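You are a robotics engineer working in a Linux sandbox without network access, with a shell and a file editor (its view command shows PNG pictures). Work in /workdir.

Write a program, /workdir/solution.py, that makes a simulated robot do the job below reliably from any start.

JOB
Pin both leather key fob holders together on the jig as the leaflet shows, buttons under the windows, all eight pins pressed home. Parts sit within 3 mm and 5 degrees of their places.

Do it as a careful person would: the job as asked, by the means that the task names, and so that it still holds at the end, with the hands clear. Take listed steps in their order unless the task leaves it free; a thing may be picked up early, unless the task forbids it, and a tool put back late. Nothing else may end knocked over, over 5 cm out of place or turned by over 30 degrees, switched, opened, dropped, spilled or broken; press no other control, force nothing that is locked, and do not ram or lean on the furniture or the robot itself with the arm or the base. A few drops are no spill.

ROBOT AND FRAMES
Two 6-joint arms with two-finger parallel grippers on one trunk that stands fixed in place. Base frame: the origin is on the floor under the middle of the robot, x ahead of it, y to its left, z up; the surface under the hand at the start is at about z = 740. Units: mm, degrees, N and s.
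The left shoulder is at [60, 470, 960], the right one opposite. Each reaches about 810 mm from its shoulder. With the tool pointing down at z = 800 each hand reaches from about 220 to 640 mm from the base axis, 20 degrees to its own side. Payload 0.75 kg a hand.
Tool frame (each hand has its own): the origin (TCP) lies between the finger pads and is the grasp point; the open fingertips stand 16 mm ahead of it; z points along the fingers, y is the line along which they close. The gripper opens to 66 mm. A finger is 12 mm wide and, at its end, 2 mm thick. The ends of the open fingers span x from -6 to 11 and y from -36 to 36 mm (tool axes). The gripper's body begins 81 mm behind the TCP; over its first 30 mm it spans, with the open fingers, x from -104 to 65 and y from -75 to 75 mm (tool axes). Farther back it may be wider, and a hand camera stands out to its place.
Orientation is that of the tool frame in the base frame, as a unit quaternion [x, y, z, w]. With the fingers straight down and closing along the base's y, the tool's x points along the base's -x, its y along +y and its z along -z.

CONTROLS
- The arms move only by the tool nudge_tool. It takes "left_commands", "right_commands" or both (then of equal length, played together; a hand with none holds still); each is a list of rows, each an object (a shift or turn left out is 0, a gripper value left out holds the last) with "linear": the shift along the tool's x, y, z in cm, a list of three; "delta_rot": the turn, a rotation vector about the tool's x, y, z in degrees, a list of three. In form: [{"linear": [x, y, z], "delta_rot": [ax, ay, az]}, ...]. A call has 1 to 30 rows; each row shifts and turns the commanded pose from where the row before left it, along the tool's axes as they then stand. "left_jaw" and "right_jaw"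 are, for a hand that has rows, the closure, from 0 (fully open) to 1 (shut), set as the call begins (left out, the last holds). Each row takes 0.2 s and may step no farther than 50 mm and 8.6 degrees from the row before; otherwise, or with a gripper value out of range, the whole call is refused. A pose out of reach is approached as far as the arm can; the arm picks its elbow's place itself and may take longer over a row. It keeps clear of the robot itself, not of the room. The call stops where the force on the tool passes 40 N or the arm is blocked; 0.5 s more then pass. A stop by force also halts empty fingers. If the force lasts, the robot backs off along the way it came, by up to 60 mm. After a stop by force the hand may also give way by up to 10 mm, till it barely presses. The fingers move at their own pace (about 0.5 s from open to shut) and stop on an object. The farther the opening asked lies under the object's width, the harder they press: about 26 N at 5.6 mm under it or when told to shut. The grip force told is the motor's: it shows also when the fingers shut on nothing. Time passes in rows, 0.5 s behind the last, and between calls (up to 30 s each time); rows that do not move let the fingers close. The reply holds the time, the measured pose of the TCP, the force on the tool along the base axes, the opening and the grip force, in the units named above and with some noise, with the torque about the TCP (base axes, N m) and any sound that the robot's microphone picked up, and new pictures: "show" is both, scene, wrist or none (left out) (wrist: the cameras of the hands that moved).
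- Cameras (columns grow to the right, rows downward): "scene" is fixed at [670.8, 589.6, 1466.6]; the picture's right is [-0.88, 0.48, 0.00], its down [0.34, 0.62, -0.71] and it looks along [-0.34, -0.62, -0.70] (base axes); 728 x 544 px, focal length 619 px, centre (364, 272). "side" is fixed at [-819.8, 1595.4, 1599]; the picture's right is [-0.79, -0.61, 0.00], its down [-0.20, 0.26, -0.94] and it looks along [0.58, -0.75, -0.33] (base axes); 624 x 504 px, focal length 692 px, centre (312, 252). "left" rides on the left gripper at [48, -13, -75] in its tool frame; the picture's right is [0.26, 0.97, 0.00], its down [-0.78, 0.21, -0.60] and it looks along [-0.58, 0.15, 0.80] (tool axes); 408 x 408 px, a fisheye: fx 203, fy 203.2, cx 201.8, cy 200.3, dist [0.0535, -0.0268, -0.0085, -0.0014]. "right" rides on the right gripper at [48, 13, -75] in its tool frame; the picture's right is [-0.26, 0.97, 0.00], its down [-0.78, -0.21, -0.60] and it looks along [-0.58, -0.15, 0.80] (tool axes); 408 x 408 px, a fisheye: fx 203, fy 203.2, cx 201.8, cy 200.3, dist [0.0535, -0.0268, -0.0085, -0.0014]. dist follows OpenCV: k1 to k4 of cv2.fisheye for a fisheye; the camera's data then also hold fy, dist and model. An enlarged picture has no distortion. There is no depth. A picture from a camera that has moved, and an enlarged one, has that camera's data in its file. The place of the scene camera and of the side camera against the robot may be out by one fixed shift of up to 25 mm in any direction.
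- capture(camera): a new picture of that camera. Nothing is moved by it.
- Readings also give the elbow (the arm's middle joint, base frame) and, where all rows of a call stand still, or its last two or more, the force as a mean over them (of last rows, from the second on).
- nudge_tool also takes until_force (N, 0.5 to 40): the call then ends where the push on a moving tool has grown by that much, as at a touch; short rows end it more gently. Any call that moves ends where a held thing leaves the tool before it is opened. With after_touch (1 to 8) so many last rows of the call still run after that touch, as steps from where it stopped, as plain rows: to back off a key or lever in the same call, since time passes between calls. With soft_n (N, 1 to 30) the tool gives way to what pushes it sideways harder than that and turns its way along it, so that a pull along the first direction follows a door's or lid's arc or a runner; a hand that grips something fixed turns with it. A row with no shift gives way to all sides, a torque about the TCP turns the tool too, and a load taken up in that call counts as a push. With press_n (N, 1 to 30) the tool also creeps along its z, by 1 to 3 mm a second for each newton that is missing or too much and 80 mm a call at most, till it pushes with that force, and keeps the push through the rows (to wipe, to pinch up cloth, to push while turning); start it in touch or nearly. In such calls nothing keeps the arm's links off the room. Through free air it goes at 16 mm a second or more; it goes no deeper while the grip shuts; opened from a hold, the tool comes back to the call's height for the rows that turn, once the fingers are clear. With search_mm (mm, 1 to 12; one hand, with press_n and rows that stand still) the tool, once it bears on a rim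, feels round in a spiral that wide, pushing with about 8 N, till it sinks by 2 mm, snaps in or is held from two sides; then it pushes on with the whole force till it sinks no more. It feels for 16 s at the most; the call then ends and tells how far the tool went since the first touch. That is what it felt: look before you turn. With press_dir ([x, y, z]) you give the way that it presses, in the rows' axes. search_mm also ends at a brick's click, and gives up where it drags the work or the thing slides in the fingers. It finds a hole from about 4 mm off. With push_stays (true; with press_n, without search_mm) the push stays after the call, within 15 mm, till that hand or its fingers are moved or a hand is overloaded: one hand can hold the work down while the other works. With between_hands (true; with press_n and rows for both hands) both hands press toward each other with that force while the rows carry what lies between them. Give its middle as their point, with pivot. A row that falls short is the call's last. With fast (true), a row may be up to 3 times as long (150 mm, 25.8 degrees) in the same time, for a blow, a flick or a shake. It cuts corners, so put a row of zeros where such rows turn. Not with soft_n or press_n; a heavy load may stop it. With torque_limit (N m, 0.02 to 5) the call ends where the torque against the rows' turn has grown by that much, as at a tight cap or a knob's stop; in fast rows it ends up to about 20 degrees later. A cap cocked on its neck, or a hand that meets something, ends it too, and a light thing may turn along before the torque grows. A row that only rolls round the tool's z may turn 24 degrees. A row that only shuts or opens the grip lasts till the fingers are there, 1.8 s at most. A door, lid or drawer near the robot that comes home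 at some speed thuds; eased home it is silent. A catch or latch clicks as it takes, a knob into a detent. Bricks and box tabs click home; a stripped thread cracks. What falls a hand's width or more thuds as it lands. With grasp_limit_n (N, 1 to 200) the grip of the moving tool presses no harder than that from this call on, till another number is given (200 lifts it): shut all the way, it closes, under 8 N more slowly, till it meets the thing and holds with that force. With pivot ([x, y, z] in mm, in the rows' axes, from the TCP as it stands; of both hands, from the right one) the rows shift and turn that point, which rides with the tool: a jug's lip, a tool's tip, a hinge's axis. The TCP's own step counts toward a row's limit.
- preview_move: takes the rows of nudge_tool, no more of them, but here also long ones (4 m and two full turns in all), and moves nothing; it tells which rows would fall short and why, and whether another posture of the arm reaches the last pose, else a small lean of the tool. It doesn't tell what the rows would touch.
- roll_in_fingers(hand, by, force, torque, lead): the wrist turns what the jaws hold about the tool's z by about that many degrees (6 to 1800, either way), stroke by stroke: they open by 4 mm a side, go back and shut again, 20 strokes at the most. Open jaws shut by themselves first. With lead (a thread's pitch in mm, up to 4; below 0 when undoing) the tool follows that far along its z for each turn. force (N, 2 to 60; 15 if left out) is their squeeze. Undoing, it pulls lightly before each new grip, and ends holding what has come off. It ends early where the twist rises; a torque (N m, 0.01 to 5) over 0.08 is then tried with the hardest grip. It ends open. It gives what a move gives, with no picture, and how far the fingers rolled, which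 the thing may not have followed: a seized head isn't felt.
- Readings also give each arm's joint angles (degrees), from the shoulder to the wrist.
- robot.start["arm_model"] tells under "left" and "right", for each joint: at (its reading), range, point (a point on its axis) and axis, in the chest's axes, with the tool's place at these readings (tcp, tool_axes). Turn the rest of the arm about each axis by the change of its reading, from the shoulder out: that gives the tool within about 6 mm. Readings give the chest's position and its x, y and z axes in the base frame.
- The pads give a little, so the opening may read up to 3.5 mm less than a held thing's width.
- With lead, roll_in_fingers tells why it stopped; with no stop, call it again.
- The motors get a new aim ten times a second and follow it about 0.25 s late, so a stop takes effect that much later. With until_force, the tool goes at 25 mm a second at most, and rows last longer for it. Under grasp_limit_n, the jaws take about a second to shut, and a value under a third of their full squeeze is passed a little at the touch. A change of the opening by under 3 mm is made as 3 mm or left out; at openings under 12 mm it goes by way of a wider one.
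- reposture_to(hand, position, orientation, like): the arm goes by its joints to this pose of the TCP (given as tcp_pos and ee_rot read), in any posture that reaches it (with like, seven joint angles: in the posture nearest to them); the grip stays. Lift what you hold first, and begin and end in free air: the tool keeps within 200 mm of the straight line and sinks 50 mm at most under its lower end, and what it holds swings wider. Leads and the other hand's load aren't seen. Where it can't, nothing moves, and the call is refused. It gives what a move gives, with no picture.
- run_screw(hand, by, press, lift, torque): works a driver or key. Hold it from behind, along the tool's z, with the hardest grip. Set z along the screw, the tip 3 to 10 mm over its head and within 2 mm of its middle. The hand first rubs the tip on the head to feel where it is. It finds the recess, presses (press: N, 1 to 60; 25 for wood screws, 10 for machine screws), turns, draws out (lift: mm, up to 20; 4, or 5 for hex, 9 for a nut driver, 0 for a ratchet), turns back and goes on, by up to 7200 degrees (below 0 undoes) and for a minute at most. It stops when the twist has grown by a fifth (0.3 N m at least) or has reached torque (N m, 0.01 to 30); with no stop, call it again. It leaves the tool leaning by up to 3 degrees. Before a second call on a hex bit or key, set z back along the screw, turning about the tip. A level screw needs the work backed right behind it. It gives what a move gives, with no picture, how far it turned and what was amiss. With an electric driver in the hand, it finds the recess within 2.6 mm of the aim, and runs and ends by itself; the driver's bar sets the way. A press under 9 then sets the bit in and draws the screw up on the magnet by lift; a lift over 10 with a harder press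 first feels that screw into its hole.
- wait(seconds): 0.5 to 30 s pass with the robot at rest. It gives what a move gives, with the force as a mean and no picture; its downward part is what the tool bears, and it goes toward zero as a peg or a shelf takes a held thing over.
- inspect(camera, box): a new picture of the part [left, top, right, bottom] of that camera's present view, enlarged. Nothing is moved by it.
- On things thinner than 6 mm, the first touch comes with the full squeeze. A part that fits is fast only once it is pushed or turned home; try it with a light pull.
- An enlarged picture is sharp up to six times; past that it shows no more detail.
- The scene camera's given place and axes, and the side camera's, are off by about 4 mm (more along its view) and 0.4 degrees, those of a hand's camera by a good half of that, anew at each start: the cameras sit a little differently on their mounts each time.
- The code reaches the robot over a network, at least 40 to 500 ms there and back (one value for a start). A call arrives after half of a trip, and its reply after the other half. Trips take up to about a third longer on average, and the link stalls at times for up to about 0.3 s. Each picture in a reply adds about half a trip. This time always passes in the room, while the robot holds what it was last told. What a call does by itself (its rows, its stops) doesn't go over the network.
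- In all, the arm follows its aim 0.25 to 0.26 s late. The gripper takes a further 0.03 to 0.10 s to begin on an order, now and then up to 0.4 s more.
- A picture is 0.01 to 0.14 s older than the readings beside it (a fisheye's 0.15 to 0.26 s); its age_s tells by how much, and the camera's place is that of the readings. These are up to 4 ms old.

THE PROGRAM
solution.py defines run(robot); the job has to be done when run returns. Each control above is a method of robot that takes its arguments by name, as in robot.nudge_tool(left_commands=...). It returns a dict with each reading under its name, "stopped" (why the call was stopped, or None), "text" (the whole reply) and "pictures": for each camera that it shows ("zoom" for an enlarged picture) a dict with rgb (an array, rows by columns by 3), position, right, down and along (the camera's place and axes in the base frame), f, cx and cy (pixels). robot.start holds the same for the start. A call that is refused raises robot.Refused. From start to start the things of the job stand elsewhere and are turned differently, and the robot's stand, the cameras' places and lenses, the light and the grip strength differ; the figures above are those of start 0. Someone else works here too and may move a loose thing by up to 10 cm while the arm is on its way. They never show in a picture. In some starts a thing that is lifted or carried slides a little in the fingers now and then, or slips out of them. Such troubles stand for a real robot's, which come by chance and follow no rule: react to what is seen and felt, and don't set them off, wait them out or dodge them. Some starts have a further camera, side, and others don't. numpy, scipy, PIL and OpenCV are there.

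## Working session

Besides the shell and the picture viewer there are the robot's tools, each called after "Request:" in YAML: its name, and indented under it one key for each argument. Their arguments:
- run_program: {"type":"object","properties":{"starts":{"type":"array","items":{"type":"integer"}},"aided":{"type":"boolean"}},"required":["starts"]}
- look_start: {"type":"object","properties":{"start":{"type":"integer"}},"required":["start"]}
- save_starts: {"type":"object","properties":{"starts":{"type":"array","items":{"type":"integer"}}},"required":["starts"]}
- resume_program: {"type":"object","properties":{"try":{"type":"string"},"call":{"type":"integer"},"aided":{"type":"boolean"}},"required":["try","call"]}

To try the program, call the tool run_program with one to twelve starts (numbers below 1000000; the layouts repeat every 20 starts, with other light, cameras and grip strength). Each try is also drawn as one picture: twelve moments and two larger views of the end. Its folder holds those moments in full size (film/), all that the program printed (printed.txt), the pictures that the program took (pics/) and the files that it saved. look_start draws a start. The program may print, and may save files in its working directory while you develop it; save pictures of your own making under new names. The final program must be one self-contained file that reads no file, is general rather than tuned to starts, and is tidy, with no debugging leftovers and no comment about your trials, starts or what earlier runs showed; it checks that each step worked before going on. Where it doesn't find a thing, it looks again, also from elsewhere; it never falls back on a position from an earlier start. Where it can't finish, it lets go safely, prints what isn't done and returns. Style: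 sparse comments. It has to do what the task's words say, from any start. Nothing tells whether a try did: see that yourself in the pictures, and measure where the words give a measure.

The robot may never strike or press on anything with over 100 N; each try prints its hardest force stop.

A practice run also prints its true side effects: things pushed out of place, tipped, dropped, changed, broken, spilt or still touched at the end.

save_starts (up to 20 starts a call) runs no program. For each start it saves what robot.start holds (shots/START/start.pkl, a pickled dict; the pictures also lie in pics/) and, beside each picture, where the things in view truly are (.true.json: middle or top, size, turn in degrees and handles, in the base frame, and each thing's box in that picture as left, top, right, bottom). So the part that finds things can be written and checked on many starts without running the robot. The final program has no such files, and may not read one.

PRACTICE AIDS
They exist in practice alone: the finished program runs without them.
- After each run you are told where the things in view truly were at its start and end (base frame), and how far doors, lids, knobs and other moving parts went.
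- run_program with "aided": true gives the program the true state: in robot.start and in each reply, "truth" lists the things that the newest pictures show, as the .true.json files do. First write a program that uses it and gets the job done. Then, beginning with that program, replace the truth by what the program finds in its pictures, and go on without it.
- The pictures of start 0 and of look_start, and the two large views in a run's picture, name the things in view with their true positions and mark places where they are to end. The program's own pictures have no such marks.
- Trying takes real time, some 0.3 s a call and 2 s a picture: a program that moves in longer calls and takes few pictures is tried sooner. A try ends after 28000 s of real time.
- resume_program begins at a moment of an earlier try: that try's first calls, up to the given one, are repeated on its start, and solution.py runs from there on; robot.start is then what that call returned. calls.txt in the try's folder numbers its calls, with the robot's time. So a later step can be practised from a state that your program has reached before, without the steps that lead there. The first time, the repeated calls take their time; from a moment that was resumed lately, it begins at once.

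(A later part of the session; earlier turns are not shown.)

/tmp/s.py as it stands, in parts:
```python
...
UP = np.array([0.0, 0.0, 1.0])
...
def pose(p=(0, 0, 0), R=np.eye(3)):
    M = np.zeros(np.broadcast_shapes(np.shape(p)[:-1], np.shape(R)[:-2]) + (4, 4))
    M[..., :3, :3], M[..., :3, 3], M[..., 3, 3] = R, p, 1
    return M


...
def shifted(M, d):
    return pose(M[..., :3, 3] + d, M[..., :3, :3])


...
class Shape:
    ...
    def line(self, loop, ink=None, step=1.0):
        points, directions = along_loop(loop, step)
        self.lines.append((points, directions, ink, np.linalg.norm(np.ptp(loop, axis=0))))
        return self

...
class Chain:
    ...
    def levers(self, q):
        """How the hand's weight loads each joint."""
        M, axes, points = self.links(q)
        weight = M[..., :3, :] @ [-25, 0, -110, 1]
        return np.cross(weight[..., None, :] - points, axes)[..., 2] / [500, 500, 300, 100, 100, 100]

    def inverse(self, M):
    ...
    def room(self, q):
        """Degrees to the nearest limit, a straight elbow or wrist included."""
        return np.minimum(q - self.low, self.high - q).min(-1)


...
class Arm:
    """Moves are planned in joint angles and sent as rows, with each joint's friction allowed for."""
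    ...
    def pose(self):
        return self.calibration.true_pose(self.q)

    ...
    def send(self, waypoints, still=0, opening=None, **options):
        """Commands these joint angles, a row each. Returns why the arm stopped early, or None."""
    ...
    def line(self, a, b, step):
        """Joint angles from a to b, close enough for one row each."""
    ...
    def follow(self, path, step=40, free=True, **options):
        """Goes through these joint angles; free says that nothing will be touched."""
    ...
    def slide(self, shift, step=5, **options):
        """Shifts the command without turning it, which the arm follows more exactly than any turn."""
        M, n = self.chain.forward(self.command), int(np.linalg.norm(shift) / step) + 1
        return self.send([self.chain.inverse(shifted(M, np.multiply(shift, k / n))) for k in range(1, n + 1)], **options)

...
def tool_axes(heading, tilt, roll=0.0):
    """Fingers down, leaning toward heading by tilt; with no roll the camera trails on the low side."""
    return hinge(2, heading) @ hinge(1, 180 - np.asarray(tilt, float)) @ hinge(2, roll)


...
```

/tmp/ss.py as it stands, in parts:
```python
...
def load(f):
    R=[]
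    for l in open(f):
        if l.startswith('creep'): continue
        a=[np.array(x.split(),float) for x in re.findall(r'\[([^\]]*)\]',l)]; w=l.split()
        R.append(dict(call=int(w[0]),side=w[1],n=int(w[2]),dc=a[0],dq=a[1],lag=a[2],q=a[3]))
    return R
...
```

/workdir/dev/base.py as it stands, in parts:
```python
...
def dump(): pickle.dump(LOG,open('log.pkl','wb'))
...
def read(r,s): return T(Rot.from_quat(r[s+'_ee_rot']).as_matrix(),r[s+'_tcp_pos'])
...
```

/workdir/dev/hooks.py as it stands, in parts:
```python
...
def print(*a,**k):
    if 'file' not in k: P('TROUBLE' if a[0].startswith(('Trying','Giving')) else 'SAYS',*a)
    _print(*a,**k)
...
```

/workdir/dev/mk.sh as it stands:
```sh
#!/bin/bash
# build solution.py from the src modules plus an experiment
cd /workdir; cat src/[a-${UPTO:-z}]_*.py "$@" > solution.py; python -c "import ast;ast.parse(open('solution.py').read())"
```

```bash
cd /workdir; grep -h "RESULT [a-z]* \(plain\|welt\|window\|remote\)" runs/037_*/dbg.txt | awk '{$1="";print}' | cut -c1-110 | sort | head -130
```

```text
 RESULT black remote [ 0.24 0.25 -0.13 0.5 0.06 -0.1 ] 0.85/307 o037_result.jpg
 RESULT black remote [ 0.26 -0.64 -0.35 0.2 -0.07 0.12] 0.87/311 o032_result.jpg
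 RESULT black remote [ 0.3 -0.33 -0.16 0.11 -0.51 -0.27] 0.12/36 o097_result.jpg
 RESULT black remote [ 0.3 -0.33 -0.16 0.11 -0.51 -0.27] 0.72/173 o051_result.jpg
 RESULT black remote [ 0.4 0.89 -0.61 0.33 0.04 -0.54] 0.97/347 o040_result.jpg
 RESULT black remote [ 0.62 1.27 -0.62 0.26 -0.32 1.01] 0.98/350 o034_result.jpg
 RESULT black remote [ 0.84 -0.61 -0.8 -0.15 -0.33 -0.11] 0.93/329 o041_result.jpg
 RESULT black remote [-0.19 0.46 -1.09 -0.72 -0.26 1.63] 0.79/283 o080_result.jpg
 RESULT black remote [-0.22 0.34 -0.38 0.08 -0.14 -0.19] 0.96/345 o035_result.jpg
 RESULT black remote [-0.46 0.14 -0.03 -0.02 -0.16 0.3 ] 0.83/204 o036_result.jpg
 RESULT black remote [-0.48 -0.38 -0.48 0.07 -0.42 0.3 ] 0.70/212 o032_result.jpg
 RESULT blue remote [ 0.11 0.55 0.09 0.47 -0.66 0.21] 0.89/320 o042_result.jpg
 RESULT blue remote [ 0.13 -1.17 0.54 -1.62 -0.9 -0.36] 0.98/356 o042_result.jpg
 RESULT blue remote [ 0.28 -0.26 -0.25 -1.11 -0.27 0.01] 0.80/289 o048_result.jpg
 RESULT blue remote [ 0.46 -0.14 0.56 0.15 0.76 0.29] 0.89/280 o056_result.jpg
 RESULT blue remote [ 0.46 0.52 -0.5 -1.15 -0.65 0.17] 0.93/331 o040_result.jpg
 RESULT blue remote [ 0.67 0.48 -0.23 -0.75 -0.27 0.54] 0.87/313 o037_result.jpg
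 RESULT blue remote [ 0.69 -0.93 -0.28 -1.37 -0.43 -0.28] 0.97/344 o046_result.jpg
 RESULT blue remote [ 0.85 -0.58 0.4 -1.13 -0.4 -0.08] 0.97/356 o037_result.jpg
 RESULT blue remote [-0.03 0.71 0. -0.43 0.3 -0.12] 0.80/287 o039_result.jpg
 RESULT brown welt [ 0.04 -0.41 0.18 0.16 -0.34 -0.31] 0.78/401 o059_result.jpg
 RESULT brown welt [ 0.05 -0.25 -0.03 0.14 -0.06 0.14] 0.82/424 o052_result.jpg
 RESULT brown welt [ 0.1 -0.55 -0.14 -0.03 -0.06 -0.07] 0.75/393 o048_result.jpg
 RESULT brown welt [ 0.12 -1.04 0.08 0.07 -0.12 -0.67] 0.81/420 o076_result.jpg
 RESULT brown welt [ 0.16 -0.32 -0.14 0.13 -0.13 -0.7 ] 0.71/362 o058_result.jpg
 RESULT brown welt [ 0.27 0.64 -0.46 0.23 -0.22 -0.05] 0.80/396 o052_result.jpg
 RESULT brown welt [ 0.29 0.2 -0.53 -0.28 -0.04 0.47] 0.72/230 o077_result.jpg
 RESULT brown welt [ 0.35 1.52 -0.28 0.03 0.27 -1.02] 0.82/423 o047_result.jpg
 RESULT brown welt [ 0.46 0.07 -0.23 0.11 0.11 0.2 ] 0.79/410 o042_result.jpg
 RESULT brown welt [ 0.48 -0. 1.94 0.14 -2.81 -0.27] 0.65/351 o072_result.jpg
 RESULT brown welt [ 0.51 0.62 -0.33 0.06 0.03 0.26] 0.86/443 o045_result.jpg
 RESULT brown welt [ 0.65 0.11 0.11 0.08 -0.05 -0. ] 0.76/383 o049_result.jpg
 RESULT brown welt [ 0.7 0.2 1.58 0.06 -2.37 0.44] 0.81/431 o055_result.jpg
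 RESULT brown welt [ 0.81 0.43 1.52 -0.02 -2.71 0.14] 0.66/225 o060_result.jpg
 RESULT brown welt [ 0.88 -0.89 -0.8 0.13 0.64 0.46] 0.79/373 o066_result.jpg
 RESULT brown welt [ 1.15 0.43 2.1 4.29 0.84 -0.33] 0.68/377 o084_result.jpg
 RESULT brown welt [-0.04 0.51 -0.06 0.28 0.16 0.11] 0.79/424 o042_result.jpg
 RESULT brown welt [-0.08 -0.26 0.03 0.01 -0.16 0.36] 0.83/425 o047_result.jpg
 RESULT brown welt [-0.11 -0.38 -0.73 -0.25 0.27 0.19] 0.72/226 o071_result.jpg
 RESULT brown welt [-0.12 0.33 -0.28 0.06 -0.35 -0.35] 0.88/458 o054_result.jpg
 RESULT brown welt [-0.18 -0.21 2.49 -0.14 -3.93 0.24] 0.69/277 o067_result.jpg
 RESULT brown welt [-0.3 0.22 -0.07 0.34 0.07 0.29] 0.53/253 o122_result.jpg
 RESULT brown welt [-0.3 0.22 -0.07 0.34 0.07 0.29] 0.72/375 o062_result.jpg
 RESULT brown welt [-0.49 -0.45 0.03 0.04 0.66 -0.09] 0.76/387 o090_result.jpg
 RESULT brown welt [-0.52 0.34 -0.15 0.03 -0.26 -0.05] 0.86/444 o047_result.jpg
 RESULT brown welt [-0.54 -0.02 -0.18 -0.04 -0.11 -0.01] 0.78/399 o050_result.jpg
 RESULT brown welt [0.52 0.28 0.01 0.21 0.31 0.2 ] 0.87/461 o044_result.jpg
 RESULT green plain shell [ 0.03 -0.22 -0.28 0.5 0.21 0.44] 0.99/549 o038_result.jpg
 RESULT green plain shell [ 0.11 0.13 0.03 -0.29 -0.16 -0.18] 0.95/551 o031_result.jpg
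 RESULT green plain shell [ 0.2 -0.28 -0.88 -0.05 -0.1 -0.27] 0.89/373 o042_result.jpg
 RESULT green plain shell [ 0.34 -0.52 -0.11 -0.22 0.03 0.14] 0.94/543 o029_result.jpg
 RESULT green plain shell [ 0.38 -0.19 -0.72 -0.27 0.18 0.06] 0.89/524 o030_result.jpg
 RESULT green plain shell [ 0.49 -0.08 -0.06 -0.31 -0.03 0.03] 0.93/550 o027_result.jpg
 RESULT green plain shell [ 0.5 -0.78 -0.33 -0.12 0.01 0.02] 0.92/525 o032_result.jpg
 RESULT green plain shell [ 0.5 0.22 2.04 4.03 -0.03 -0. ] 0.94/553 o032_result.jpg
 RESULT green plain shell [ 0.56 -0.64 2.03 -0.16 -2.59 0.75] 0.98/551 o034_result.jpg
 RESULT green plain shell [ 0.74 0.09 -0.06 -0.15 0.01 -0.02] 0.91/533 o027_result.jpg
 RESULT green plain shell [-0.36 -1. -0.56 -0.19 0.16 0.04] 0.91/518 o036_result.jpg
 RESULT green plain shell [-0.53 -1.03 -0.35 -0.29 0.04 -0.08] 0.95/559 o041_result.jpg
 RESULT green plain shell [-0.54 -0.89 -0.4 -0.35 0.06 -0.42] 0.94/550 o032_result.jpg
 RESULT green window shell [ 0.17 -0.56 0. 0.03 0.42 -0.09] 0.86/419 o069_result.jpg
 RESULT green window shell [ 0.49 0.17 -0.33 0.03 0.23 -0.11] 0.91/426 o068_result.jpg
 RESULT green window shell [ 0.87 -0.1 0.07 0.1 0.23 0.27] 0.90/428 o058_result.jpg
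 RESULT green window shell [-0.02 -0.31 0.25 0.15 0.31 0.12] 0.93/411 o062_result.jpg
 RESULT green window shell [-0.07 -0.34 0.47 0.08 0.6 0.15] 0.91/442 o060_result.jpg
 RESULT green window shell [-0.08 -1.26 0.03 0.06 0.4 0.07] 0.76/366 o060_result.jpg
 RESULT green window shell [-0.25 -0.35 -0.07 0.03 0.33 0.3 ] 0.85/330 o090_result.jpg
 RESULT green window shell [-0.34 -0.63 -0.21 -0.09 0.44 -0.44] 0.86/401 o111_result.jpg
 RESULT tan plain shell [ 0.09 0.74 -0.21 0.75 0.26 -0.55] 0.84/481 o023_result.jpg
 RESULT tan plain shell [ 0.27 0.04 -0.22 0.76 -0.03 -0.03] 0.84/463 o036_result.jpg
 RESULT tan plain shell [ 0.36 0.46 -0.49 0.45 0.13 -0.31] 0.92/537 o025_result.jpg
 RESULT tan plain shell [ 0.38 0.39 -0.32 0.6 0.3 0.12] 0.93/547 o027_result.jpg
 RESULT tan plain shell [ 0.57 -0.16 -0.15 0.63 0.31 -0.06] 0.91/528 o024_result.jpg
 RESULT tan plain shell [ 0.66 0.1 -0.14 0.74 0.31 0.15] 0.77/441 o031_result.jpg
 RESULT tan plain shell [-0.01 0.71 -0.48 0.41 0.05 0.13] 0.91/512 o026_result.jpg
 RESULT tan plain shell [-0.07 0.84 -0.08 0.78 0.22 0.34] 0.83/477 o022_result.jpg
 RESULT tan plain shell [-0.17 0.98 -0.15 0.81 0.15 0.12] 0.79/450 o022_result.jpg
 RESULT tan plain shell [-0.26 0.92 -0.55 0.48 0.17 0.3 ] 0.31/124 o162_result.jpg
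 RESULT tan plain shell [-0.26 0.92 -0.55 0.48 0.17 0.3 ] 0.97/531 o029_result.jpg
 RESULT tan plain shell [-0.46 0.94 -0.3 0.73 0.33 0.04] 0.93/548 o027_result.jpg
 RESULT tan window shell [ 0.11 0.7 -0.73 -0.05 0.36 0.57] 0.16/80 o095_result.jpg
 RESULT tan window shell [ 0.11 0.7 -0.73 -0.05 0.36 0.57] 0.82/181 o085_result.jpg
 RESULT tan window shell [ 0.12 0.64 -0.08 0.05 0. 1.04] 0.89/419 o122_result.jpg
 RESULT tan window shell [ 0.26 0.55 0.23 0.31 -0.34 0.52] 0.87/408 o063_result.jpg
 RESULT tan window shell [ 0.56 -0.14 0.38 0.07 -0.22 -0.05] 0.91/436 o057_result.jpg
 RESULT tan window shell [ 0.56 0.97 0.43 0.39 -0.32 0.38] 0.90/449 o055_result.jpg
 RESULT tan window shell [ 0.62 -0.23 -0.22 0.21 0.5 0.35] 0.62/202 o106_result.jpg
 RESULT tan window shell [ 0.65 -0.09 0.32 0.16 -0.35 -0. ] 0.90/445 o053_result.jpg
 RESULT tan window shell [ 0.85 -0.36 0.22 0.29 -0.29 0.07] 0.89/439 o064_result.jpg
 RESULT tan window shell [-0. 0.79 0.11 0.27 -0.51 -0.12] 0.75/368 o085_result.jpg
 RESULT tan window shell [-0.1 1.63 0.28 0.24 -0.34 0.19] 0.88/433 o052_result.jpg
 RESULT tan window shell [-0.16 0.46 0.11 0.16 -0.34 0.17] 0.88/427 o055_result.jpg
 RESULT tan window shell [-1.72 -0.43 -0.1 0. -0.65 2.44] 0.91/407 o076_result.jpg
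```

```bash
cd /workdir; cat > dev/e_lag.py <<'X'


def run(robot):
    import pickle
    rng=np.random.default_rng(1); log=[]
    arms=[Arm(robot,'left'),Arm(robot,'right')]
    for arm in arms:
        arm.follow([arm.chain.inverse(pose([340,arm.sign*470,1040],tool_axes(0,10,-90*arm.sign)))],opening=66)
    for arm in arms:
        n=0
        while n<9:
            p=[rng.uniform(330,610),arm.sign*rng.uniform(-20,400),rng.uniform(865,880)]
            out=np.array(p[:2])-arm.chain.shoulder[:2]; head=math.degrees(math.atan2(out[1],out[0]))
            T=pose(p,tool_axes(head+rng.uniform(-30,50)*arm.sign,rng.uniform(5,45),180))
            q=arm.chain.inverse(T)
            if arm.chain.room(q)<10: continue
            n+=1
            arm.send(arm.line(arm.command,arm.chain.inverse(shifted(T,50*UP)),40))
            for dz in (-30,-10,-5,-3,-2,8,8,8,10,-8,-8,-8,-4):
                q0,c0=arm.q.copy(),arm.command.copy()
                arm.slide([0,0,dz],5,still=1)
                log.append(dict(side=arm.side,n=n,dz=dz,q0=q0,c0=c0,q=arm.q.copy(),c=arm.command.copy(),lev=arm.chain.levers(arm.q),reach=np.linalg.norm(out),z=arm.read[2,3]))
        arm.send(arm.line(arm.command,arm.chain.inverse(pose([340,arm.sign*470,1040],tool_axes(0,10,-90*arm.sign))),40))
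    pickle.dump(log,open('lag.pkl','wb'))
X
UPTO=d dev/mk.sh dev/e_lag.py
```

```text
(no output)
```

Request:
run_program:
  starts: [33,27,20,8]
  aided: true

```text
start 33: the program ran to its end; ended at 456 s after 268 calls; force stops 0; side effects: none; picture: runs/038_start33/film.png
truly, at the start (base frame, mm): plain shell middle [605.0, 120.0, 763.0], turned 0.0 degrees; car remote middle [464.0, 141.0, 761.0], turned -32.0 degrees; ring welt middle [589.0, 208.0, 761.0], turned 0.0 degrees; window shell middle [605.0, 296.0, 765.0], turned 0.0 degrees; plain shell middle [605.0, -190.0, 763.0], turned 0.0 degrees; car remote middle [450.0, -98.0, 761.0], turned 61.0 degrees; ring welt middle [589.0, -278.0, 761.0], turned 0.0 degrees; window shell middle [605.0, -366.0, 765.0], turned 0.0 degrees; stitching pin middle [732.0, 246.0, 746.0], turned 95.0 degrees; stitching pin middle [399.0, 55.0, 751.0], turned 59.0 degrees; stitching pin middle [417.0, 250.0, 758.0], turned -64.0 degrees; stitching pin middle [542.0, 288.0, 758.0], turned -7.0 degrees; stitching pin middle [645.0, -97.0, 758.0], turned -83.0 degrees; stitching pin middle [485.0, -279.0, 758.0], turned -18.0 degrees; stitching pin middle [450.0, -191.0, 758.0], turned 70.0 degrees; stitching pin middle [400.0, -112.0, 758.0], turned -74.0 degrees
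truly, at the end (base frame, mm): plain shell middle [605.0, 120.0, 763.0], turned 0.0 degrees; car remote middle [464.0, 141.0, 761.0], turned -32.0 degrees; ring welt middle [589.0, 208.0, 761.0], turned 0.0 degrees; window shell middle [605.0, 296.0, 765.0], turned 0.0 degrees; plain shell middle [605.0, -190.0, 763.0], turned 0.0 degrees; car remote middle [450.0, -98.0, 761.0], turned 61.0 degrees; ring welt middle [589.0, -278.0, 761.0], turned 0.0 degrees; window shell middle [605.0, -366.0, 765.0], turned 0.0 degrees; stitching pin middle [732.0, 246.0, 746.0], turned 95.0 degrees; stitching pin middle [399.0, 55.0, 751.0], turned 59.0 degrees; stitching pin middle [417.0, 250.0, 758.0], turned -64.0 degrees; stitching pin middle [542.0, 288.0, 758.0], turned -7.0 degrees; stitching pin middle [645.0, -97.0, 758.0], turned -83.0 degrees; stitching pin middle [485.0, -279.0, 758.0], turned -18.0 degrees; stitching pin middle [450.0, -191.0, 758.0], turned 70.0 degrees; stitching pin middle [400.0, -112.0, 758.0], turned -74.0 degrees

start 27: the program ran to its end; ended at 438 s after 268 calls; force stops 0; side effects: none; picture: runs/038_start27/film.png
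truly, at the start (base frame, mm): plain shell middle [555.0, 70.0, 763.0], turned 0.0 degrees; car remote middle [464.0, 81.0, 761.0], turned -31.0 degrees; ring welt middle [539.0, 158.0, 761.0], turned 0.0 degrees; window shell middle [555.0, 246.0, 765.0], turned 0.0 degrees; plain shell middle [555.0, -240.0, 763.0], turned 0.0 degrees; car remote middle [420.0, -235.0, 761.0], turned 0.0 degrees; ring welt middle [539.0, -328.0, 761.0], turned 0.0 degrees; window shell middle [555.0, -416.0, 765.0], turned 0.0 degrees; stitching pin middle [346.0, 158.0, 758.0], turned -158.0 degrees; stitching pin middle [487.0, 277.0, 758.0], turned 70.0 degrees; stitching pin middle [327.0, 11.0, 746.0], turned -8.0 degrees; stitching pin middle [316.0, 98.0, 746.0], turned 9.0 degrees; stitching pin middle [429.0, -336.0, 758.0], turned 49.0 degrees; stitching pin middle [585.0, -148.0, 758.0], turned 144.0 degrees; stitching pin middle [445.0, -385.0, 758.0], turned 105.0 degrees; stitching pin middle [351.0, -281.0, 758.0], turned 165.0 degrees
truly, at the end (base frame, mm): plain shell middle [555.0, 70.0, 763.0], turned 0.0 degrees; car remote middle [464.0, 81.0, 761.0], turned -31.0 degrees; ring welt middle [539.0, 158.0, 761.0], turned 0.0 degrees; window shell middle [555.0, 246.0, 765.0], turned 0.0 degrees; plain shell middle [555.0, -240.0, 763.0], turned 0.0 degrees; car remote middle [420.0, -235.0, 761.0], turned 0.0 degrees; ring welt middle [539.0, -328.0, 761.0], turned 0.0 degrees; window shell middle [555.0, -416.0, 765.0], turned 0.0 degrees; stitching pin middle [346.0, 158.0, 758.0], turned -158.0 degrees; stitching pin middle [487.0, 277.0, 758.0], turned 70.0 degrees; stitching pin middle [327.0, 11.0, 746.0], turned -8.0 degrees; stitching pin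 middle [316.0, 98.0, 746.0], turned 9.0 degrees; stitching pin middle [429.0, -336.0, 758.0], turned 49.0 degrees; stitching pin middle [585.0, -148.0, 758.0], turned 144.0 degrees; stitching pin middle [445.0, -385.0, 758.0], turned 105.0 degrees; stitching pin middle [351.0, -281.0, 758.0], turned 165.0 degrees

start 20: the program ran to its end; ended at 483 s after 268 calls; force stops 0; side effects: none; picture: runs/038_start20/film.png
truly, at the start (base frame, mm): plain shell middle [505.0, 120.0, 763.0], turned 0.0 degrees; car remote middle [557.0, -73.0, 761.0], turned 94.0 degrees; ring welt middle [489.0, 208.0, 761.0], turned 0.0 degrees; window shell middle [505.0, 296.0, 765.0], turned 0.0 degrees; plain shell middle [505.0, -190.0, 763.0], turned 0.0 degrees; car remote middle [363.0, -210.0, 761.0], turned -68.0 degrees; ring welt middle [489.0, -278.0, 761.0], turned 0.0 degrees; window shell middle [505.0, -366.0, 765.0], turned 0.0 degrees; stitching pin middle [293.0, -10.0, 746.0], turned 180.0 degrees; stitching pin middle [301.0, 251.0, 751.0], turned -159.0 degrees; stitching pin middle [580.0, 147.0, 758.0], turned 2.0 degrees; stitching pin middle [297.0, 12.0, 746.0], turned -163.0 degrees; stitching pin middle [541.0, 2.0, 758.0], turned 38.0 degrees; stitching pin middle [369.0, -86.0, 758.0], turned -91.0 degrees; stitching pin middle [605.0, -350.0, 746.0], turned 79.0 degrees; stitching pin middle [287.0, -338.0, 746.0], turned 180.0 degrees
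truly, at the end (base frame, mm): plain shell middle [505.0, 120.0, 763.0], turned 0.0 degrees; car remote middle [557.0, -73.0, 761.0], turned 94.0 degrees; ring welt middle [489.0, 208.0, 761.0], turned 0.0 degrees; window shell middle [505.0, 296.0, 765.0], turned 0.0 degrees; plain shell middle [505.0, -190.0, 763.0], turned 0.0 degrees; car remote middle [363.0, -210.0, 761.0], turned -68.0 degrees; ring welt middle [489.0, -278.0, 761.0], turned 0.0 degrees; window shell middle [505.0, -366.0, 765.0], turned 0.0 degrees; stitching pin middle [293.0, -10.0, 746.0], turned 180.0 degrees; stitching pin middle [301.0, 251.0, 751.0], turned -159.0 degrees; stitching pin middle [580.0, 147.0, 758.0], turned 2.0 degrees; stitching pin middle [297.0, 12.0, 746.0], turned -163.0 degrees; stitching pin middle [541.0, 2.0, 758.0], turned 38.0 degrees; stitching pin middle [369.0, -86.0, 758.0], turned -91.0 degrees; stitching pin middle [605.0, -350.0, 746.0], turned 79.0 degrees; stitching pin middle [287.0, -338.0, 746.0], turned 180.0 degrees

start 8: the program ran to its end; ended at 453 s after 268 calls; force stops 0; side effects: none; picture: runs/038_start8/film.png
truly, at the start (base frame, mm): plain shell middle [505.0, 120.0, 763.0], turned 0.0 degrees; car remote middle [358.0, 97.0, 761.0], turned -76.0 degrees; ring welt middle [488.0, 208.0, 761.0], turned 0.0 degrees; window shell middle [505.0, 296.0, 765.0], turned 0.0 degrees; plain shell middle [505.0, -190.0, 763.0], turned 0.0 degrees; car remote middle [348.0, -178.0, 761.0], turned -74.0 degrees; ring welt middle [489.0, -278.0, 761.0], turned 0.0 degrees; window shell middle [505.0, -366.0, 765.0], turned 0.0 degrees; stitching pin middle [321.0, 227.0, 758.0], turned 103.0 degrees;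 stitching pin middle [412.0, 337.0, 758.0], turned 92.0 degrees; stitching pin middle [577.0, 200.0, 758.0], turned -24.0 degrees; stitching pin middle [457.0, 348.0, 752.0], turned 110.0 degrees; stitching pin middle [344.0, -111.0, 758.0], turned -83.0 degrees; stitching pin middle [430.0, -196.0, 758.0], turned 17.0 degrees; stitching pin middle [437.0, -348.0, 758.0], turned -21.0 degrees; stitching pin middle [315.0, -122.0, 758.0], turned 161.0 degrees
truly, at the end (base frame, mm): plain shell middle [505.0, 120.0, 763.0], turned 0.0 degrees; car remote middle [358.0, 97.0, 761.0], turned -76.0 degrees; ring welt middle [488.0, 208.0, 761.0], turned 0.0 degrees; window shell middle [505.0, 296.0, 765.0], turned 0.0 degrees; plain shell middle [505.0, -190.0, 763.0], turned 0.0 degrees; car remote middle [348.0, -178.0, 761.0], turned -74.0 degrees; ring welt middle [489.0, -278.0, 761.0], turned 0.0 degrees; window shell middle [505.0, -366.0, 765.0], turned 0.0 degrees; stitching pin middle [321.0, 227.0, 758.0], turned 103.0 degrees; stitching pin middle [412.0, 337.0, 758.0], turned 92.0 degrees; stitching pin middle [577.0, 200.0, 758.0], turned -24.0 degrees; stitching pin middle [457.0, 348.0, 752.0], turned 110.0 degrees; stitching pin middle [344.0, -111.0, 758.0], turned -83.0 degrees; stitching pin middle [430.0, -196.0, 758.0], turned 17.0 degrees; stitching pin middle [437.0, -348.0, 758.0], turned -21.0 degrees; stitching pin middle [315.0, -122.0, 758.0], turned 161.0 degrees
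```

```bash
cd /workdir; cat > /tmp/t9.py <<'X'
import pickle,numpy as np
np.set_printoptions(precision=2,suppress=True,linewidth=220)
for s in (33,27,20,8):
    L=pickle.load(open(f'/workdir/runs/038_start{s}/lag.pkl','rb'))
    for side in ('left','right'):
        rows=[]
        for n in range(1,10):
            R=[r for r in L if r['side']==side and r['n']==n]
            lag=np.array([r['q']-r['c'] for r in R]); mv=np.array([r['q']-r['q0'] for r in R])
            rows.append((R[0]['lev'][1],R[0]['lev'][2],lag[:,1],lag[:,2],mv[:,2],np.array([r['z'] for r in R])))
        print(s,side)
        for a,b,l1,l2,m2,z in sorted(rows,key=lambda r:r[0]): print('  %.2f %.2f'%(a,b),l1,'|',l2[[0,4,8,12]], m2[[0,8]])
X
python /tmp/t9.py
```

```text
33 left
  0.76 0.83 [-0.21 -0.32 -0.39 -0.33 -0.45  0.41  1.11  1.15  0.92  0.22 -0.51 -0.49 -0.42] | [-0.68 -0.25  0.36 -0.34] [ 1.65 -0.71]
  0.77 0.86 [-0.51 -0.59 -0.42 -0.27 -0.25  0.63  1.07  1.11  0.88  0.1  -0.5  -0.48 -0.43] | [-0.35 -0.52  0.58 -0.11] [ 1.53 -0.5 ]
  0.83 0.92 [-0.49 -0.44 -0.5  -0.51 -0.47  0.51  1.19  1.1   0.95  0.01 -0.54 -0.42 -0.44] | [-0.21 -0.34  0.66 -0.38] [ 1.96 -0.28]
  0.90 0.90 [-0.35 -0.24 -0.24 -0.37 -0.29  0.41  1.1   1.45  1.3   0.64 -0.03 -0.28 -0.23] | [-0.22 -0.32  0.38 -0.59] [ 2.3  -0.59]
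  0.91 0.94 [-0.16 -0.29 -0.26 -0.14 -0.12  0.88  1.24  1.23  1.21  0.32 -0.35 -0.28 -0.14] | [-0.42 -0.64  0.43 -0.43] [ 2.16 -0.42]
  1.01 0.96 [-0.35 -0.35 -0.3  -0.41 -0.52  0.14  0.7   1.23  1.29  0.75  0.15 -0.38 -0.4 ] | [-0.17 -0.17  0.58 -0.39] [ 1.27 -0.7 ]
  1.08 0.98 [ 0.19  0.12  0.04 -0.14 -0.05  0.52  0.97  1.41  1.62  1.2   0.75  0.24  0.04] | [-1.56 -0.87  0.03 -0.57] [ 2.7  -0.78]
  1.09 1.03 [-0.26 -0.12 -0.33 -0.39 -0.38  0.25  0.8   1.31  1.67  1.15  0.59  0.05 -0.23] | [-0.83 -0.42  0.09 -0.66] [ 2.   -1.07]
  1.10 1.02 [-0.04 -0.33 -0.46 -0.22 -0.26  0.46  1.15  1.61  1.61  1.01  0.34 -0.26 -0.33] | [-1.03 -0.56  0.08 -0.48] [ 1.39 -0.66]
33 right
  0.55 0.83 [-0.05 -0.43 -0.54 -0.59 -0.5   0.69  0.56  0.52  0.67 -0.35 -0.23 -0.5  -0.51] | [-0.42 -0.45  0.36 -0.39] [ 2.89 -1.07]
  0.55 0.80 [-0.72 -0.46 -0.34 -0.35 -0.29  0.89  0.65  0.48  0.52 -0.36 -0.63 -0.37 -0.4 ] | [-0.06 -0.57  0.33 -0.43] [ 2.83 -0.8 ]
  0.84 0.89 [-0.43 -0.41 -0.4  -0.41 -0.28  0.54  1.22  1.06  0.98  0.27 -0.45 -0.52 -0.58] | [-0.48 -0.7   0.41 -0.34] [ 2.26 -0.78]
  0.91 0.94 [-0.23 -0.03 -0.23 -0.39 -0.46  0.45  1.27  1.08  1.23  0.42 -0.49 -0.53 -0.4 ] | [-0.58 -0.39  0.15 -0.38] [ 2.12 -0.75]
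  0.94 0.98 [-0.42 -0.41 -0.4  -0.49 -0.34  0.52  1.21  1.2   1.29  0.53 -0.27 -0.44 -0.41] | [-0.47 -0.66  0.21 -0.39] [ 2.2  -0.63]
  1.01 0.99 [-0.28 -0.34 -0.43 -0.38 -0.27  0.46  1.15  1.51  1.53  0.89  0.19  0.11  0.07] | [-0.54 -0.33 -0.   -1.11] [ 1.24 -0.86]
  1.02 1.02 [-0.54 -0.28 -0.34 -0.35 -0.45  0.36  1.04  1.44  1.54  0.84  0.09 -0.48 -0.51] | [-0.12 -0.25  0.26 -0.27] [ 1.21 -0.84]
  1.05 1.02 [-0.21 -0.27 -0.38 -0.26 -0.15  0.58  1.27  1.68  1.6   0.93  0.24 -0.23 -0.27] | [-0.75 -0.65  0.03 -0.53] [ 1.12 -0.56]
  1.15 1.00 [0.28 0.74 0.58 0.4  0.27 0.68 1.02 1.2  1.49 1.33 1.   0.74 0.52] | [-1.7  -1.29 -0.63 -1.03] [ 5.86 -2.02]
27 left
  0.76 0.83 [-0.36 -0.4  -0.32 -0.35 -0.36  0.4   0.88  0.7   0.72  0.08 -0.48 -0.54 -0.57] | [-0.31 -0.43  0.84 -0.2 ] [ 1.92 -0.94]
  0.77 0.86 [-0.47 -0.3  -0.44 -0.28 -0.32  0.56  1.09  1.13  1.08  0.27 -0.35 -0.48 -0.35] | [-0.28 -0.36  0.5  -0.41] [ 1.54 -0.75]
  0.83 0.92 [-0.49 -0.41 -0.51 -0.67 -0.49  0.49  0.94  0.82  0.92  0.02 -0.47 -0.37 -0.42] | [-0.11 -0.17  0.82 -0.27] [ 2.01 -0.51]
  0.90 0.90 [-0.53 -0.73 -0.57 -0.64 -0.7   0.    0.69  0.91  1.03  0.43 -0.26 -0.47 -0.52] | [ 0.1   0.12  0.91 -0.07] [ 2.02 -0.92]
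  0.91 0.94 [-0.24 -0.28 -0.29 -0.39 -0.45  0.54  1.16  1.08  1.06  0.2  -0.4  -0.41 -0.34] | [-0.54 -0.21  0.63 -0.48] [ 1.41 -0.52]
  1.01 0.96 [-0.36 -0.36 -0.36 -0.4  -0.3   0.31  0.85  1.34  1.15  0.65  0.13 -0.41 -0.61] | [-0.56 -0.46  0.71 -0.06] [ 1.51 -0.79]
  1.07 0.98 [-0.22 -0.3  -0.37 -0.48 -0.44  0.16  0.59  1.02  1.39  0.99  0.55  0.11 -0.16] | [-0.74 -0.38  0.38 -0.47] [ 2.29 -1.  ]
  1.09 1.02 [-0.48 -0.37 -0.33 -0.37 -0.47  0.25  0.82  1.31  1.29  0.78  0.26 -0.27 -0.41] | [-0.15 -0.37  0.7  -0.51] [ 2.12 -0.8 ]
  1.10 1.02 [ 0.02 -0.08 -0.17 -0.1  -0.22  0.45  1.13  1.52  1.64  1.    0.35 -0.25 -0.29] | [-1.13 -0.73  0.06 -0.74] [ 1.38 -0.76]
27 right
  0.55 0.83 [-0.58 -0.33 -0.32 -0.2  -0.42  0.6   0.5   0.52  0.53 -0.36 -0.31 -0.46 -0.54] | [-0.37 -0.49  0.39 -0.47] [ 2.75 -0.92]
  0.56 0.80 [-0.21 -0.3  -0.29 -0.31 -0.45  0.55  0.6   0.57  0.66 -0.33 -0.31 -0.46 -0.44] | [-0.45 -0.4   0.44 -0.38] [ 2.99 -0.83]
  0.84 0.89 [-0.41 -0.59 -0.53 -0.55 -0.5   0.28  0.98  1.1   1.11  0.43 -0.31 -0.47 -0.29] | [-0.45 -0.3   0.27 -0.53] [ 2.51 -0.93]
  0.91 0.94 [-0.3  -0.29 -0.38 -0.27 -0.27  0.57  1.25  1.16  1.26  0.41 -0.25 -0.28 -0.34] | [-0.36 -0.57  0.55 -0.41] [ 1.93 -0.51]
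  0.94 0.97 [-0.33 -0.44 -0.32 -0.27 -0.41  0.47  1.21  1.25  1.24  0.4  -0.34 -0.41 -0.24] | [-0.45 -0.39  0.32 -0.67] [ 2.1  -0.81]
  1.01 0.99 [-0.34 -0.23 -0.2  -0.24 -0.27  0.48  1.15  1.52  1.26  0.65 -0.02 -0.22 -0.15] | [-0.42 -0.44  0.55 -0.84] [ 1.21 -0.51]
  1.03 1.02 [-0.31 -0.15 -0.24 -0.25 -0.13  0.65  1.28  1.51  1.3   0.64 -0.08 -0.16 -0.16] | [-0.46 -0.57  0.5  -0.81] [ 1.29 -0.49]
  1.05 1.02 [-0.08  0.09  0.09  0.03 -0.15  0.66  1.3   1.56  1.42  0.77  0.08 -0.19 -0.3 ] | [-0.79 -0.59  0.44 -0.39] [ 0.71 -0.56]
  1.16 1.00 [1.1  0.93 0.73 0.65 0.59 0.84 1.06 1.18 1.18 1.14 1.03 0.86 0.73] | [-2.18 -1.56 -0.65 -1.24] [ 5.86 -1.96]
20 left
  0.76 0.83 [-0.37 -0.34 -0.49 -0.32 -0.4   0.45  0.92  0.94  0.95  0.17 -0.32 -0.42 -0.41] | [-0.24 -0.15  0.56 -0.23] [ 1.72 -0.9 ]
  0.77 0.86 [-0.23 -0.27 -0.22 -0.18 -0.17  0.69  1.25  1.27  1.08  0.28 -0.26 -0.23 -0.24] | [-0.66 -0.62  0.28 -0.68] [ 1.55 -0.67]
  0.83 0.92 [-0.35 -0.32 -0.41 -0.46 -0.49  0.48  1.05  1.02  1.06  0.19 -0.38 -0.4  -0.48] | [-0.26 -0.2   0.54 -0.18] [ 2.14 -0.78]
  0.90 0.90 [-0.31 -0.4  -0.27 -0.25 -0.38  0.33  1.01  1.22  1.32  0.72  0.11 -0.33 -0.23] | [-0.28 -0.38  0.47 -0.41] [ 2.24 -1.02]
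  0.91 0.94 [-0.24 -0.25 -0.27 -0.32 -0.26  0.72  1.26  1.23  1.29  0.38 -0.22 -0.26 -0.28] | [-0.37 -0.49  0.44 -0.34] [ 1.76 -0.55]
  1.01 0.96 [-0.06 -0.19 -0.05 -0.06 -0.07  0.56  1.15  1.55  1.74  1.19  0.66  0.1  -0.13] | [-0.81 -0.73 -0.06 -0.91] [ 1.83 -1.12]
  1.08 0.98 [-0.09  0.04 -0.02 -0.09 -0.03  0.53  1.02  1.45  1.76  1.33  0.85  0.34  0.13] | [-0.82 -0.76  0.05 -0.75] [ 2.61 -1.25]
  1.09 1.02 [-0.32 -0.17 -0.26 -0.29 -0.24  0.4   0.98  1.47  1.62  1.07  0.51 -0.09 -0.29] | [-0.52 -0.56  0.27 -0.49] [ 2.44 -0.97]
  1.10 1.02 [-0.02 -0.09 -0.19 -0.16 -0.09  0.63  1.27  1.7   1.68  1.04  0.39 -0.13 -0.14] | [-0.94 -0.93  0.07 -0.75] [ 1.84 -0.53]
20 right
  0.55 0.83 [-0.61 -0.52 -0.47 -0.5  -0.54  0.48  0.38  0.4   0.59 -0.48 -0.53 -0.66 -0.52] | [-0.16 -0.39  0.61 -0.18] [ 3.08 -0.99]
  0.56 0.80 [-0.5  -0.47 -0.53 -0.48 -0.43  0.56  0.58  0.55  0.52 -0.55 -0.42 -0.52 -0.53] | [-0.36 -0.39  0.51 -0.47] [ 2.49 -0.84]
  0.84 0.89 [-0.35 -0.33 -0.44 -0.42 -0.47  0.39  1.09  0.94  0.98  0.27 -0.39 -0.35 -0.45] | [-0.56 -0.41  0.7  -0.32] [ 2.2 -0.7]
  0.91 0.94 [-0.35 -0.46 -0.5  -0.53 -0.38  0.51  1.19  1.2   1.05  0.17 -0.33 -0.37 -0.34] | [-0.64 -0.51  0.45 -0.67] [ 2.18 -0.38]
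  0.94 0.98 [-0.45 -0.45 -0.43 -0.49 -0.45  0.39  1.18  1.13  1.27  0.48 -0.29 -0.42 -0.37] | [-0.48 -0.37  0.49 -0.64] [ 1.97 -0.76]
  1.01 0.99 [-0.41 -0.39 -0.35 -0.27 -0.3   0.43  1.11  1.48  1.5   0.81  0.14 -0.36 -0.41] | [-0.46 -0.66  0.24 -0.57] [ 1.37 -0.59]
  1.03 1.02 [-0.35 -0.33 -0.4  -0.42 -0.4   0.39  1.05  1.51  1.48  0.76  0.06 -0.35 -0.37] | [-0.46 -0.34  0.34 -0.51] [ 1.1  -0.59]
  1.04 1.02 [-0.32 -0.35 -0.25 -0.18 -0.28  0.44  1.15  1.42  1.4   0.75  0.04 -0.26 -0.35] | [-0.65 -0.74  0.13 -0.54] [ 0.79 -0.92]
  1.15 1.00 [0.28 0.24 0.08 0.12 0.22 0.53 0.8  1.02 1.13 1.03 0.83 0.62 0.49] | [-1.3  -1.01 -0.83 -1.78] [ 6.03 -1.93]
8 left
  0.76 0.83 [-0.29 -0.35 -0.25 -0.25 -0.35  0.53  1.13  1.19  1.06  0.33 -0.28 -0.28 -0.3 ] | [-0.33 -0.39  0.54 -0.52] [ 2.06 -0.73]
  0.77 0.86 [-0.35 -0.27 -0.42 -0.57 -0.32  0.55  0.81  1.    0.95  0.19 -0.47 -0.4  -0.38] | [-0.44 -0.28  0.51 -0.28] [ 1.45 -0.77]
  0.83 0.92 [-0.28 -0.3  -0.2  -0.17 -0.26  0.69  1.    1.12  1.15  0.27 -0.41 -0.29 -0.25] | [-0.43 -0.51  0.42 -0.43] [ 2.07 -0.79]
  0.90 0.90 [-0.24 -0.15 -0.13 -0.19 -0.24  0.45  1.08  1.55  1.36  0.76  0.11 -0.25 -0.24] | [-0.51 -0.53  0.34 -0.41] [ 1.63 -0.57]
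  0.91 0.94 [-0.22 -0.18 -0.25 -0.17 -0.31  0.69  1.37  1.4   1.19  0.27 -0.32 -0.27 -0.25] | [-0.44 -0.41  0.36 -0.47] [ 1.59 -0.27]
  1.01 0.96 [-0.31 -0.12 -0.17 -0.15 -0.05  0.54  1.1   1.54  1.61  1.1   0.56 -0.01  0.08] | [-0.52 -0.81  0.13 -0.98] [ 2.27 -0.79]
  1.08 0.98 [ 0.13 -0.02 -0.09 -0.03 -0.13  0.45  0.89  1.33  1.67  1.28  0.85  0.42  0.18] | [-0.94 -0.81 -0.16 -0.57] [ 2.81 -1.4 ]
  1.09 1.02 [-0.32 -0.33 -0.31 -0.21 -0.14  0.39  0.97  1.47  1.62  1.08  0.56  0.03 -0.25] | [-0.46 -0.62  0.11 -0.52] [ 2.41 -1.27]
  1.10 1.02 [-0.06 -0.42 -0.28 -0.3  -0.14  0.56  1.19  1.71  1.68  1.02  0.4   0.01 -0.21] | [-0.68 -0.57 -0.07 -0.57] [ 2.18 -0.81]
8 right
  0.55 0.83 [-0.5  -0.58 -0.53 -0.46 -0.57  0.52  0.52  0.34  0.6  -0.47 -0.75 -0.67 -0.76] | [-0.23 -0.28  0.6  -0.11] [ 2.9  -1.22]
  0.55 0.80 [-0.62 -0.8  -0.63 -0.63 -0.8   0.33  0.38  0.45  0.39 -0.53 -0.69 -0.64 -0.43] | [-0.27 -0.24  0.57 -0.25] [ 2.45 -0.75]
  0.84 0.89 [-0.58 -0.56 -0.47 -0.44 -0.44  0.34  0.99  1.04  0.83  0.1  -0.63 -0.6  -0.55] | [-0.28 -0.38  0.71 -0.23] [ 2.31 -0.62]
  0.91 0.94 [-0.65 -0.59 -0.63 -0.52 -0.56  0.34  1.13  1.08  1.01  0.15 -0.59 -0.54 -0.49] | [-0.34 -0.39  0.7  -0.47] [ 1.77 -0.44]
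  0.94 0.98 [-0.64 -0.62 -0.57 -0.53 -0.7   0.15  0.94  1.13  1.02  0.27 -0.46 -0.52 -0.48] | [-0.21 -0.13  0.62 -0.39] [ 2.15 -0.6 ]
  1.01 0.99 [-0.39 -0.45 -0.45 -0.52 -0.43  0.28  1.02  1.31  1.22  0.6  -0.08 -0.59 -0.64] | [-0.74 -0.62  0.61 -0.37] [ 1.15 -0.52]
  1.03 1.02 [-0.36 -0.44 -0.38 -0.37 -0.46  0.32  0.98  1.21  1.05  0.38 -0.3  -0.49 -0.42] | [-0.65 -0.58  0.9  -0.3 ] [ 0.98 -0.48]
  1.04 1.02 [-0.6  -0.47 -0.55 -0.3  -0.33  0.36  1.05  1.25  1.35  0.69  0.05 -0.38 -0.52] | [-0.33 -0.46  0.56 -0.31] [ 1.45 -0.71]
  1.15 1.00 [-0.24 -0.17 -0.23  0.01 -0.07  0.21  0.43  0.53  0.5   0.49  0.4   0.22  0.12] | [-0.57 -0.98  0.67 -0.13] [ 4.61 -1.57]
```

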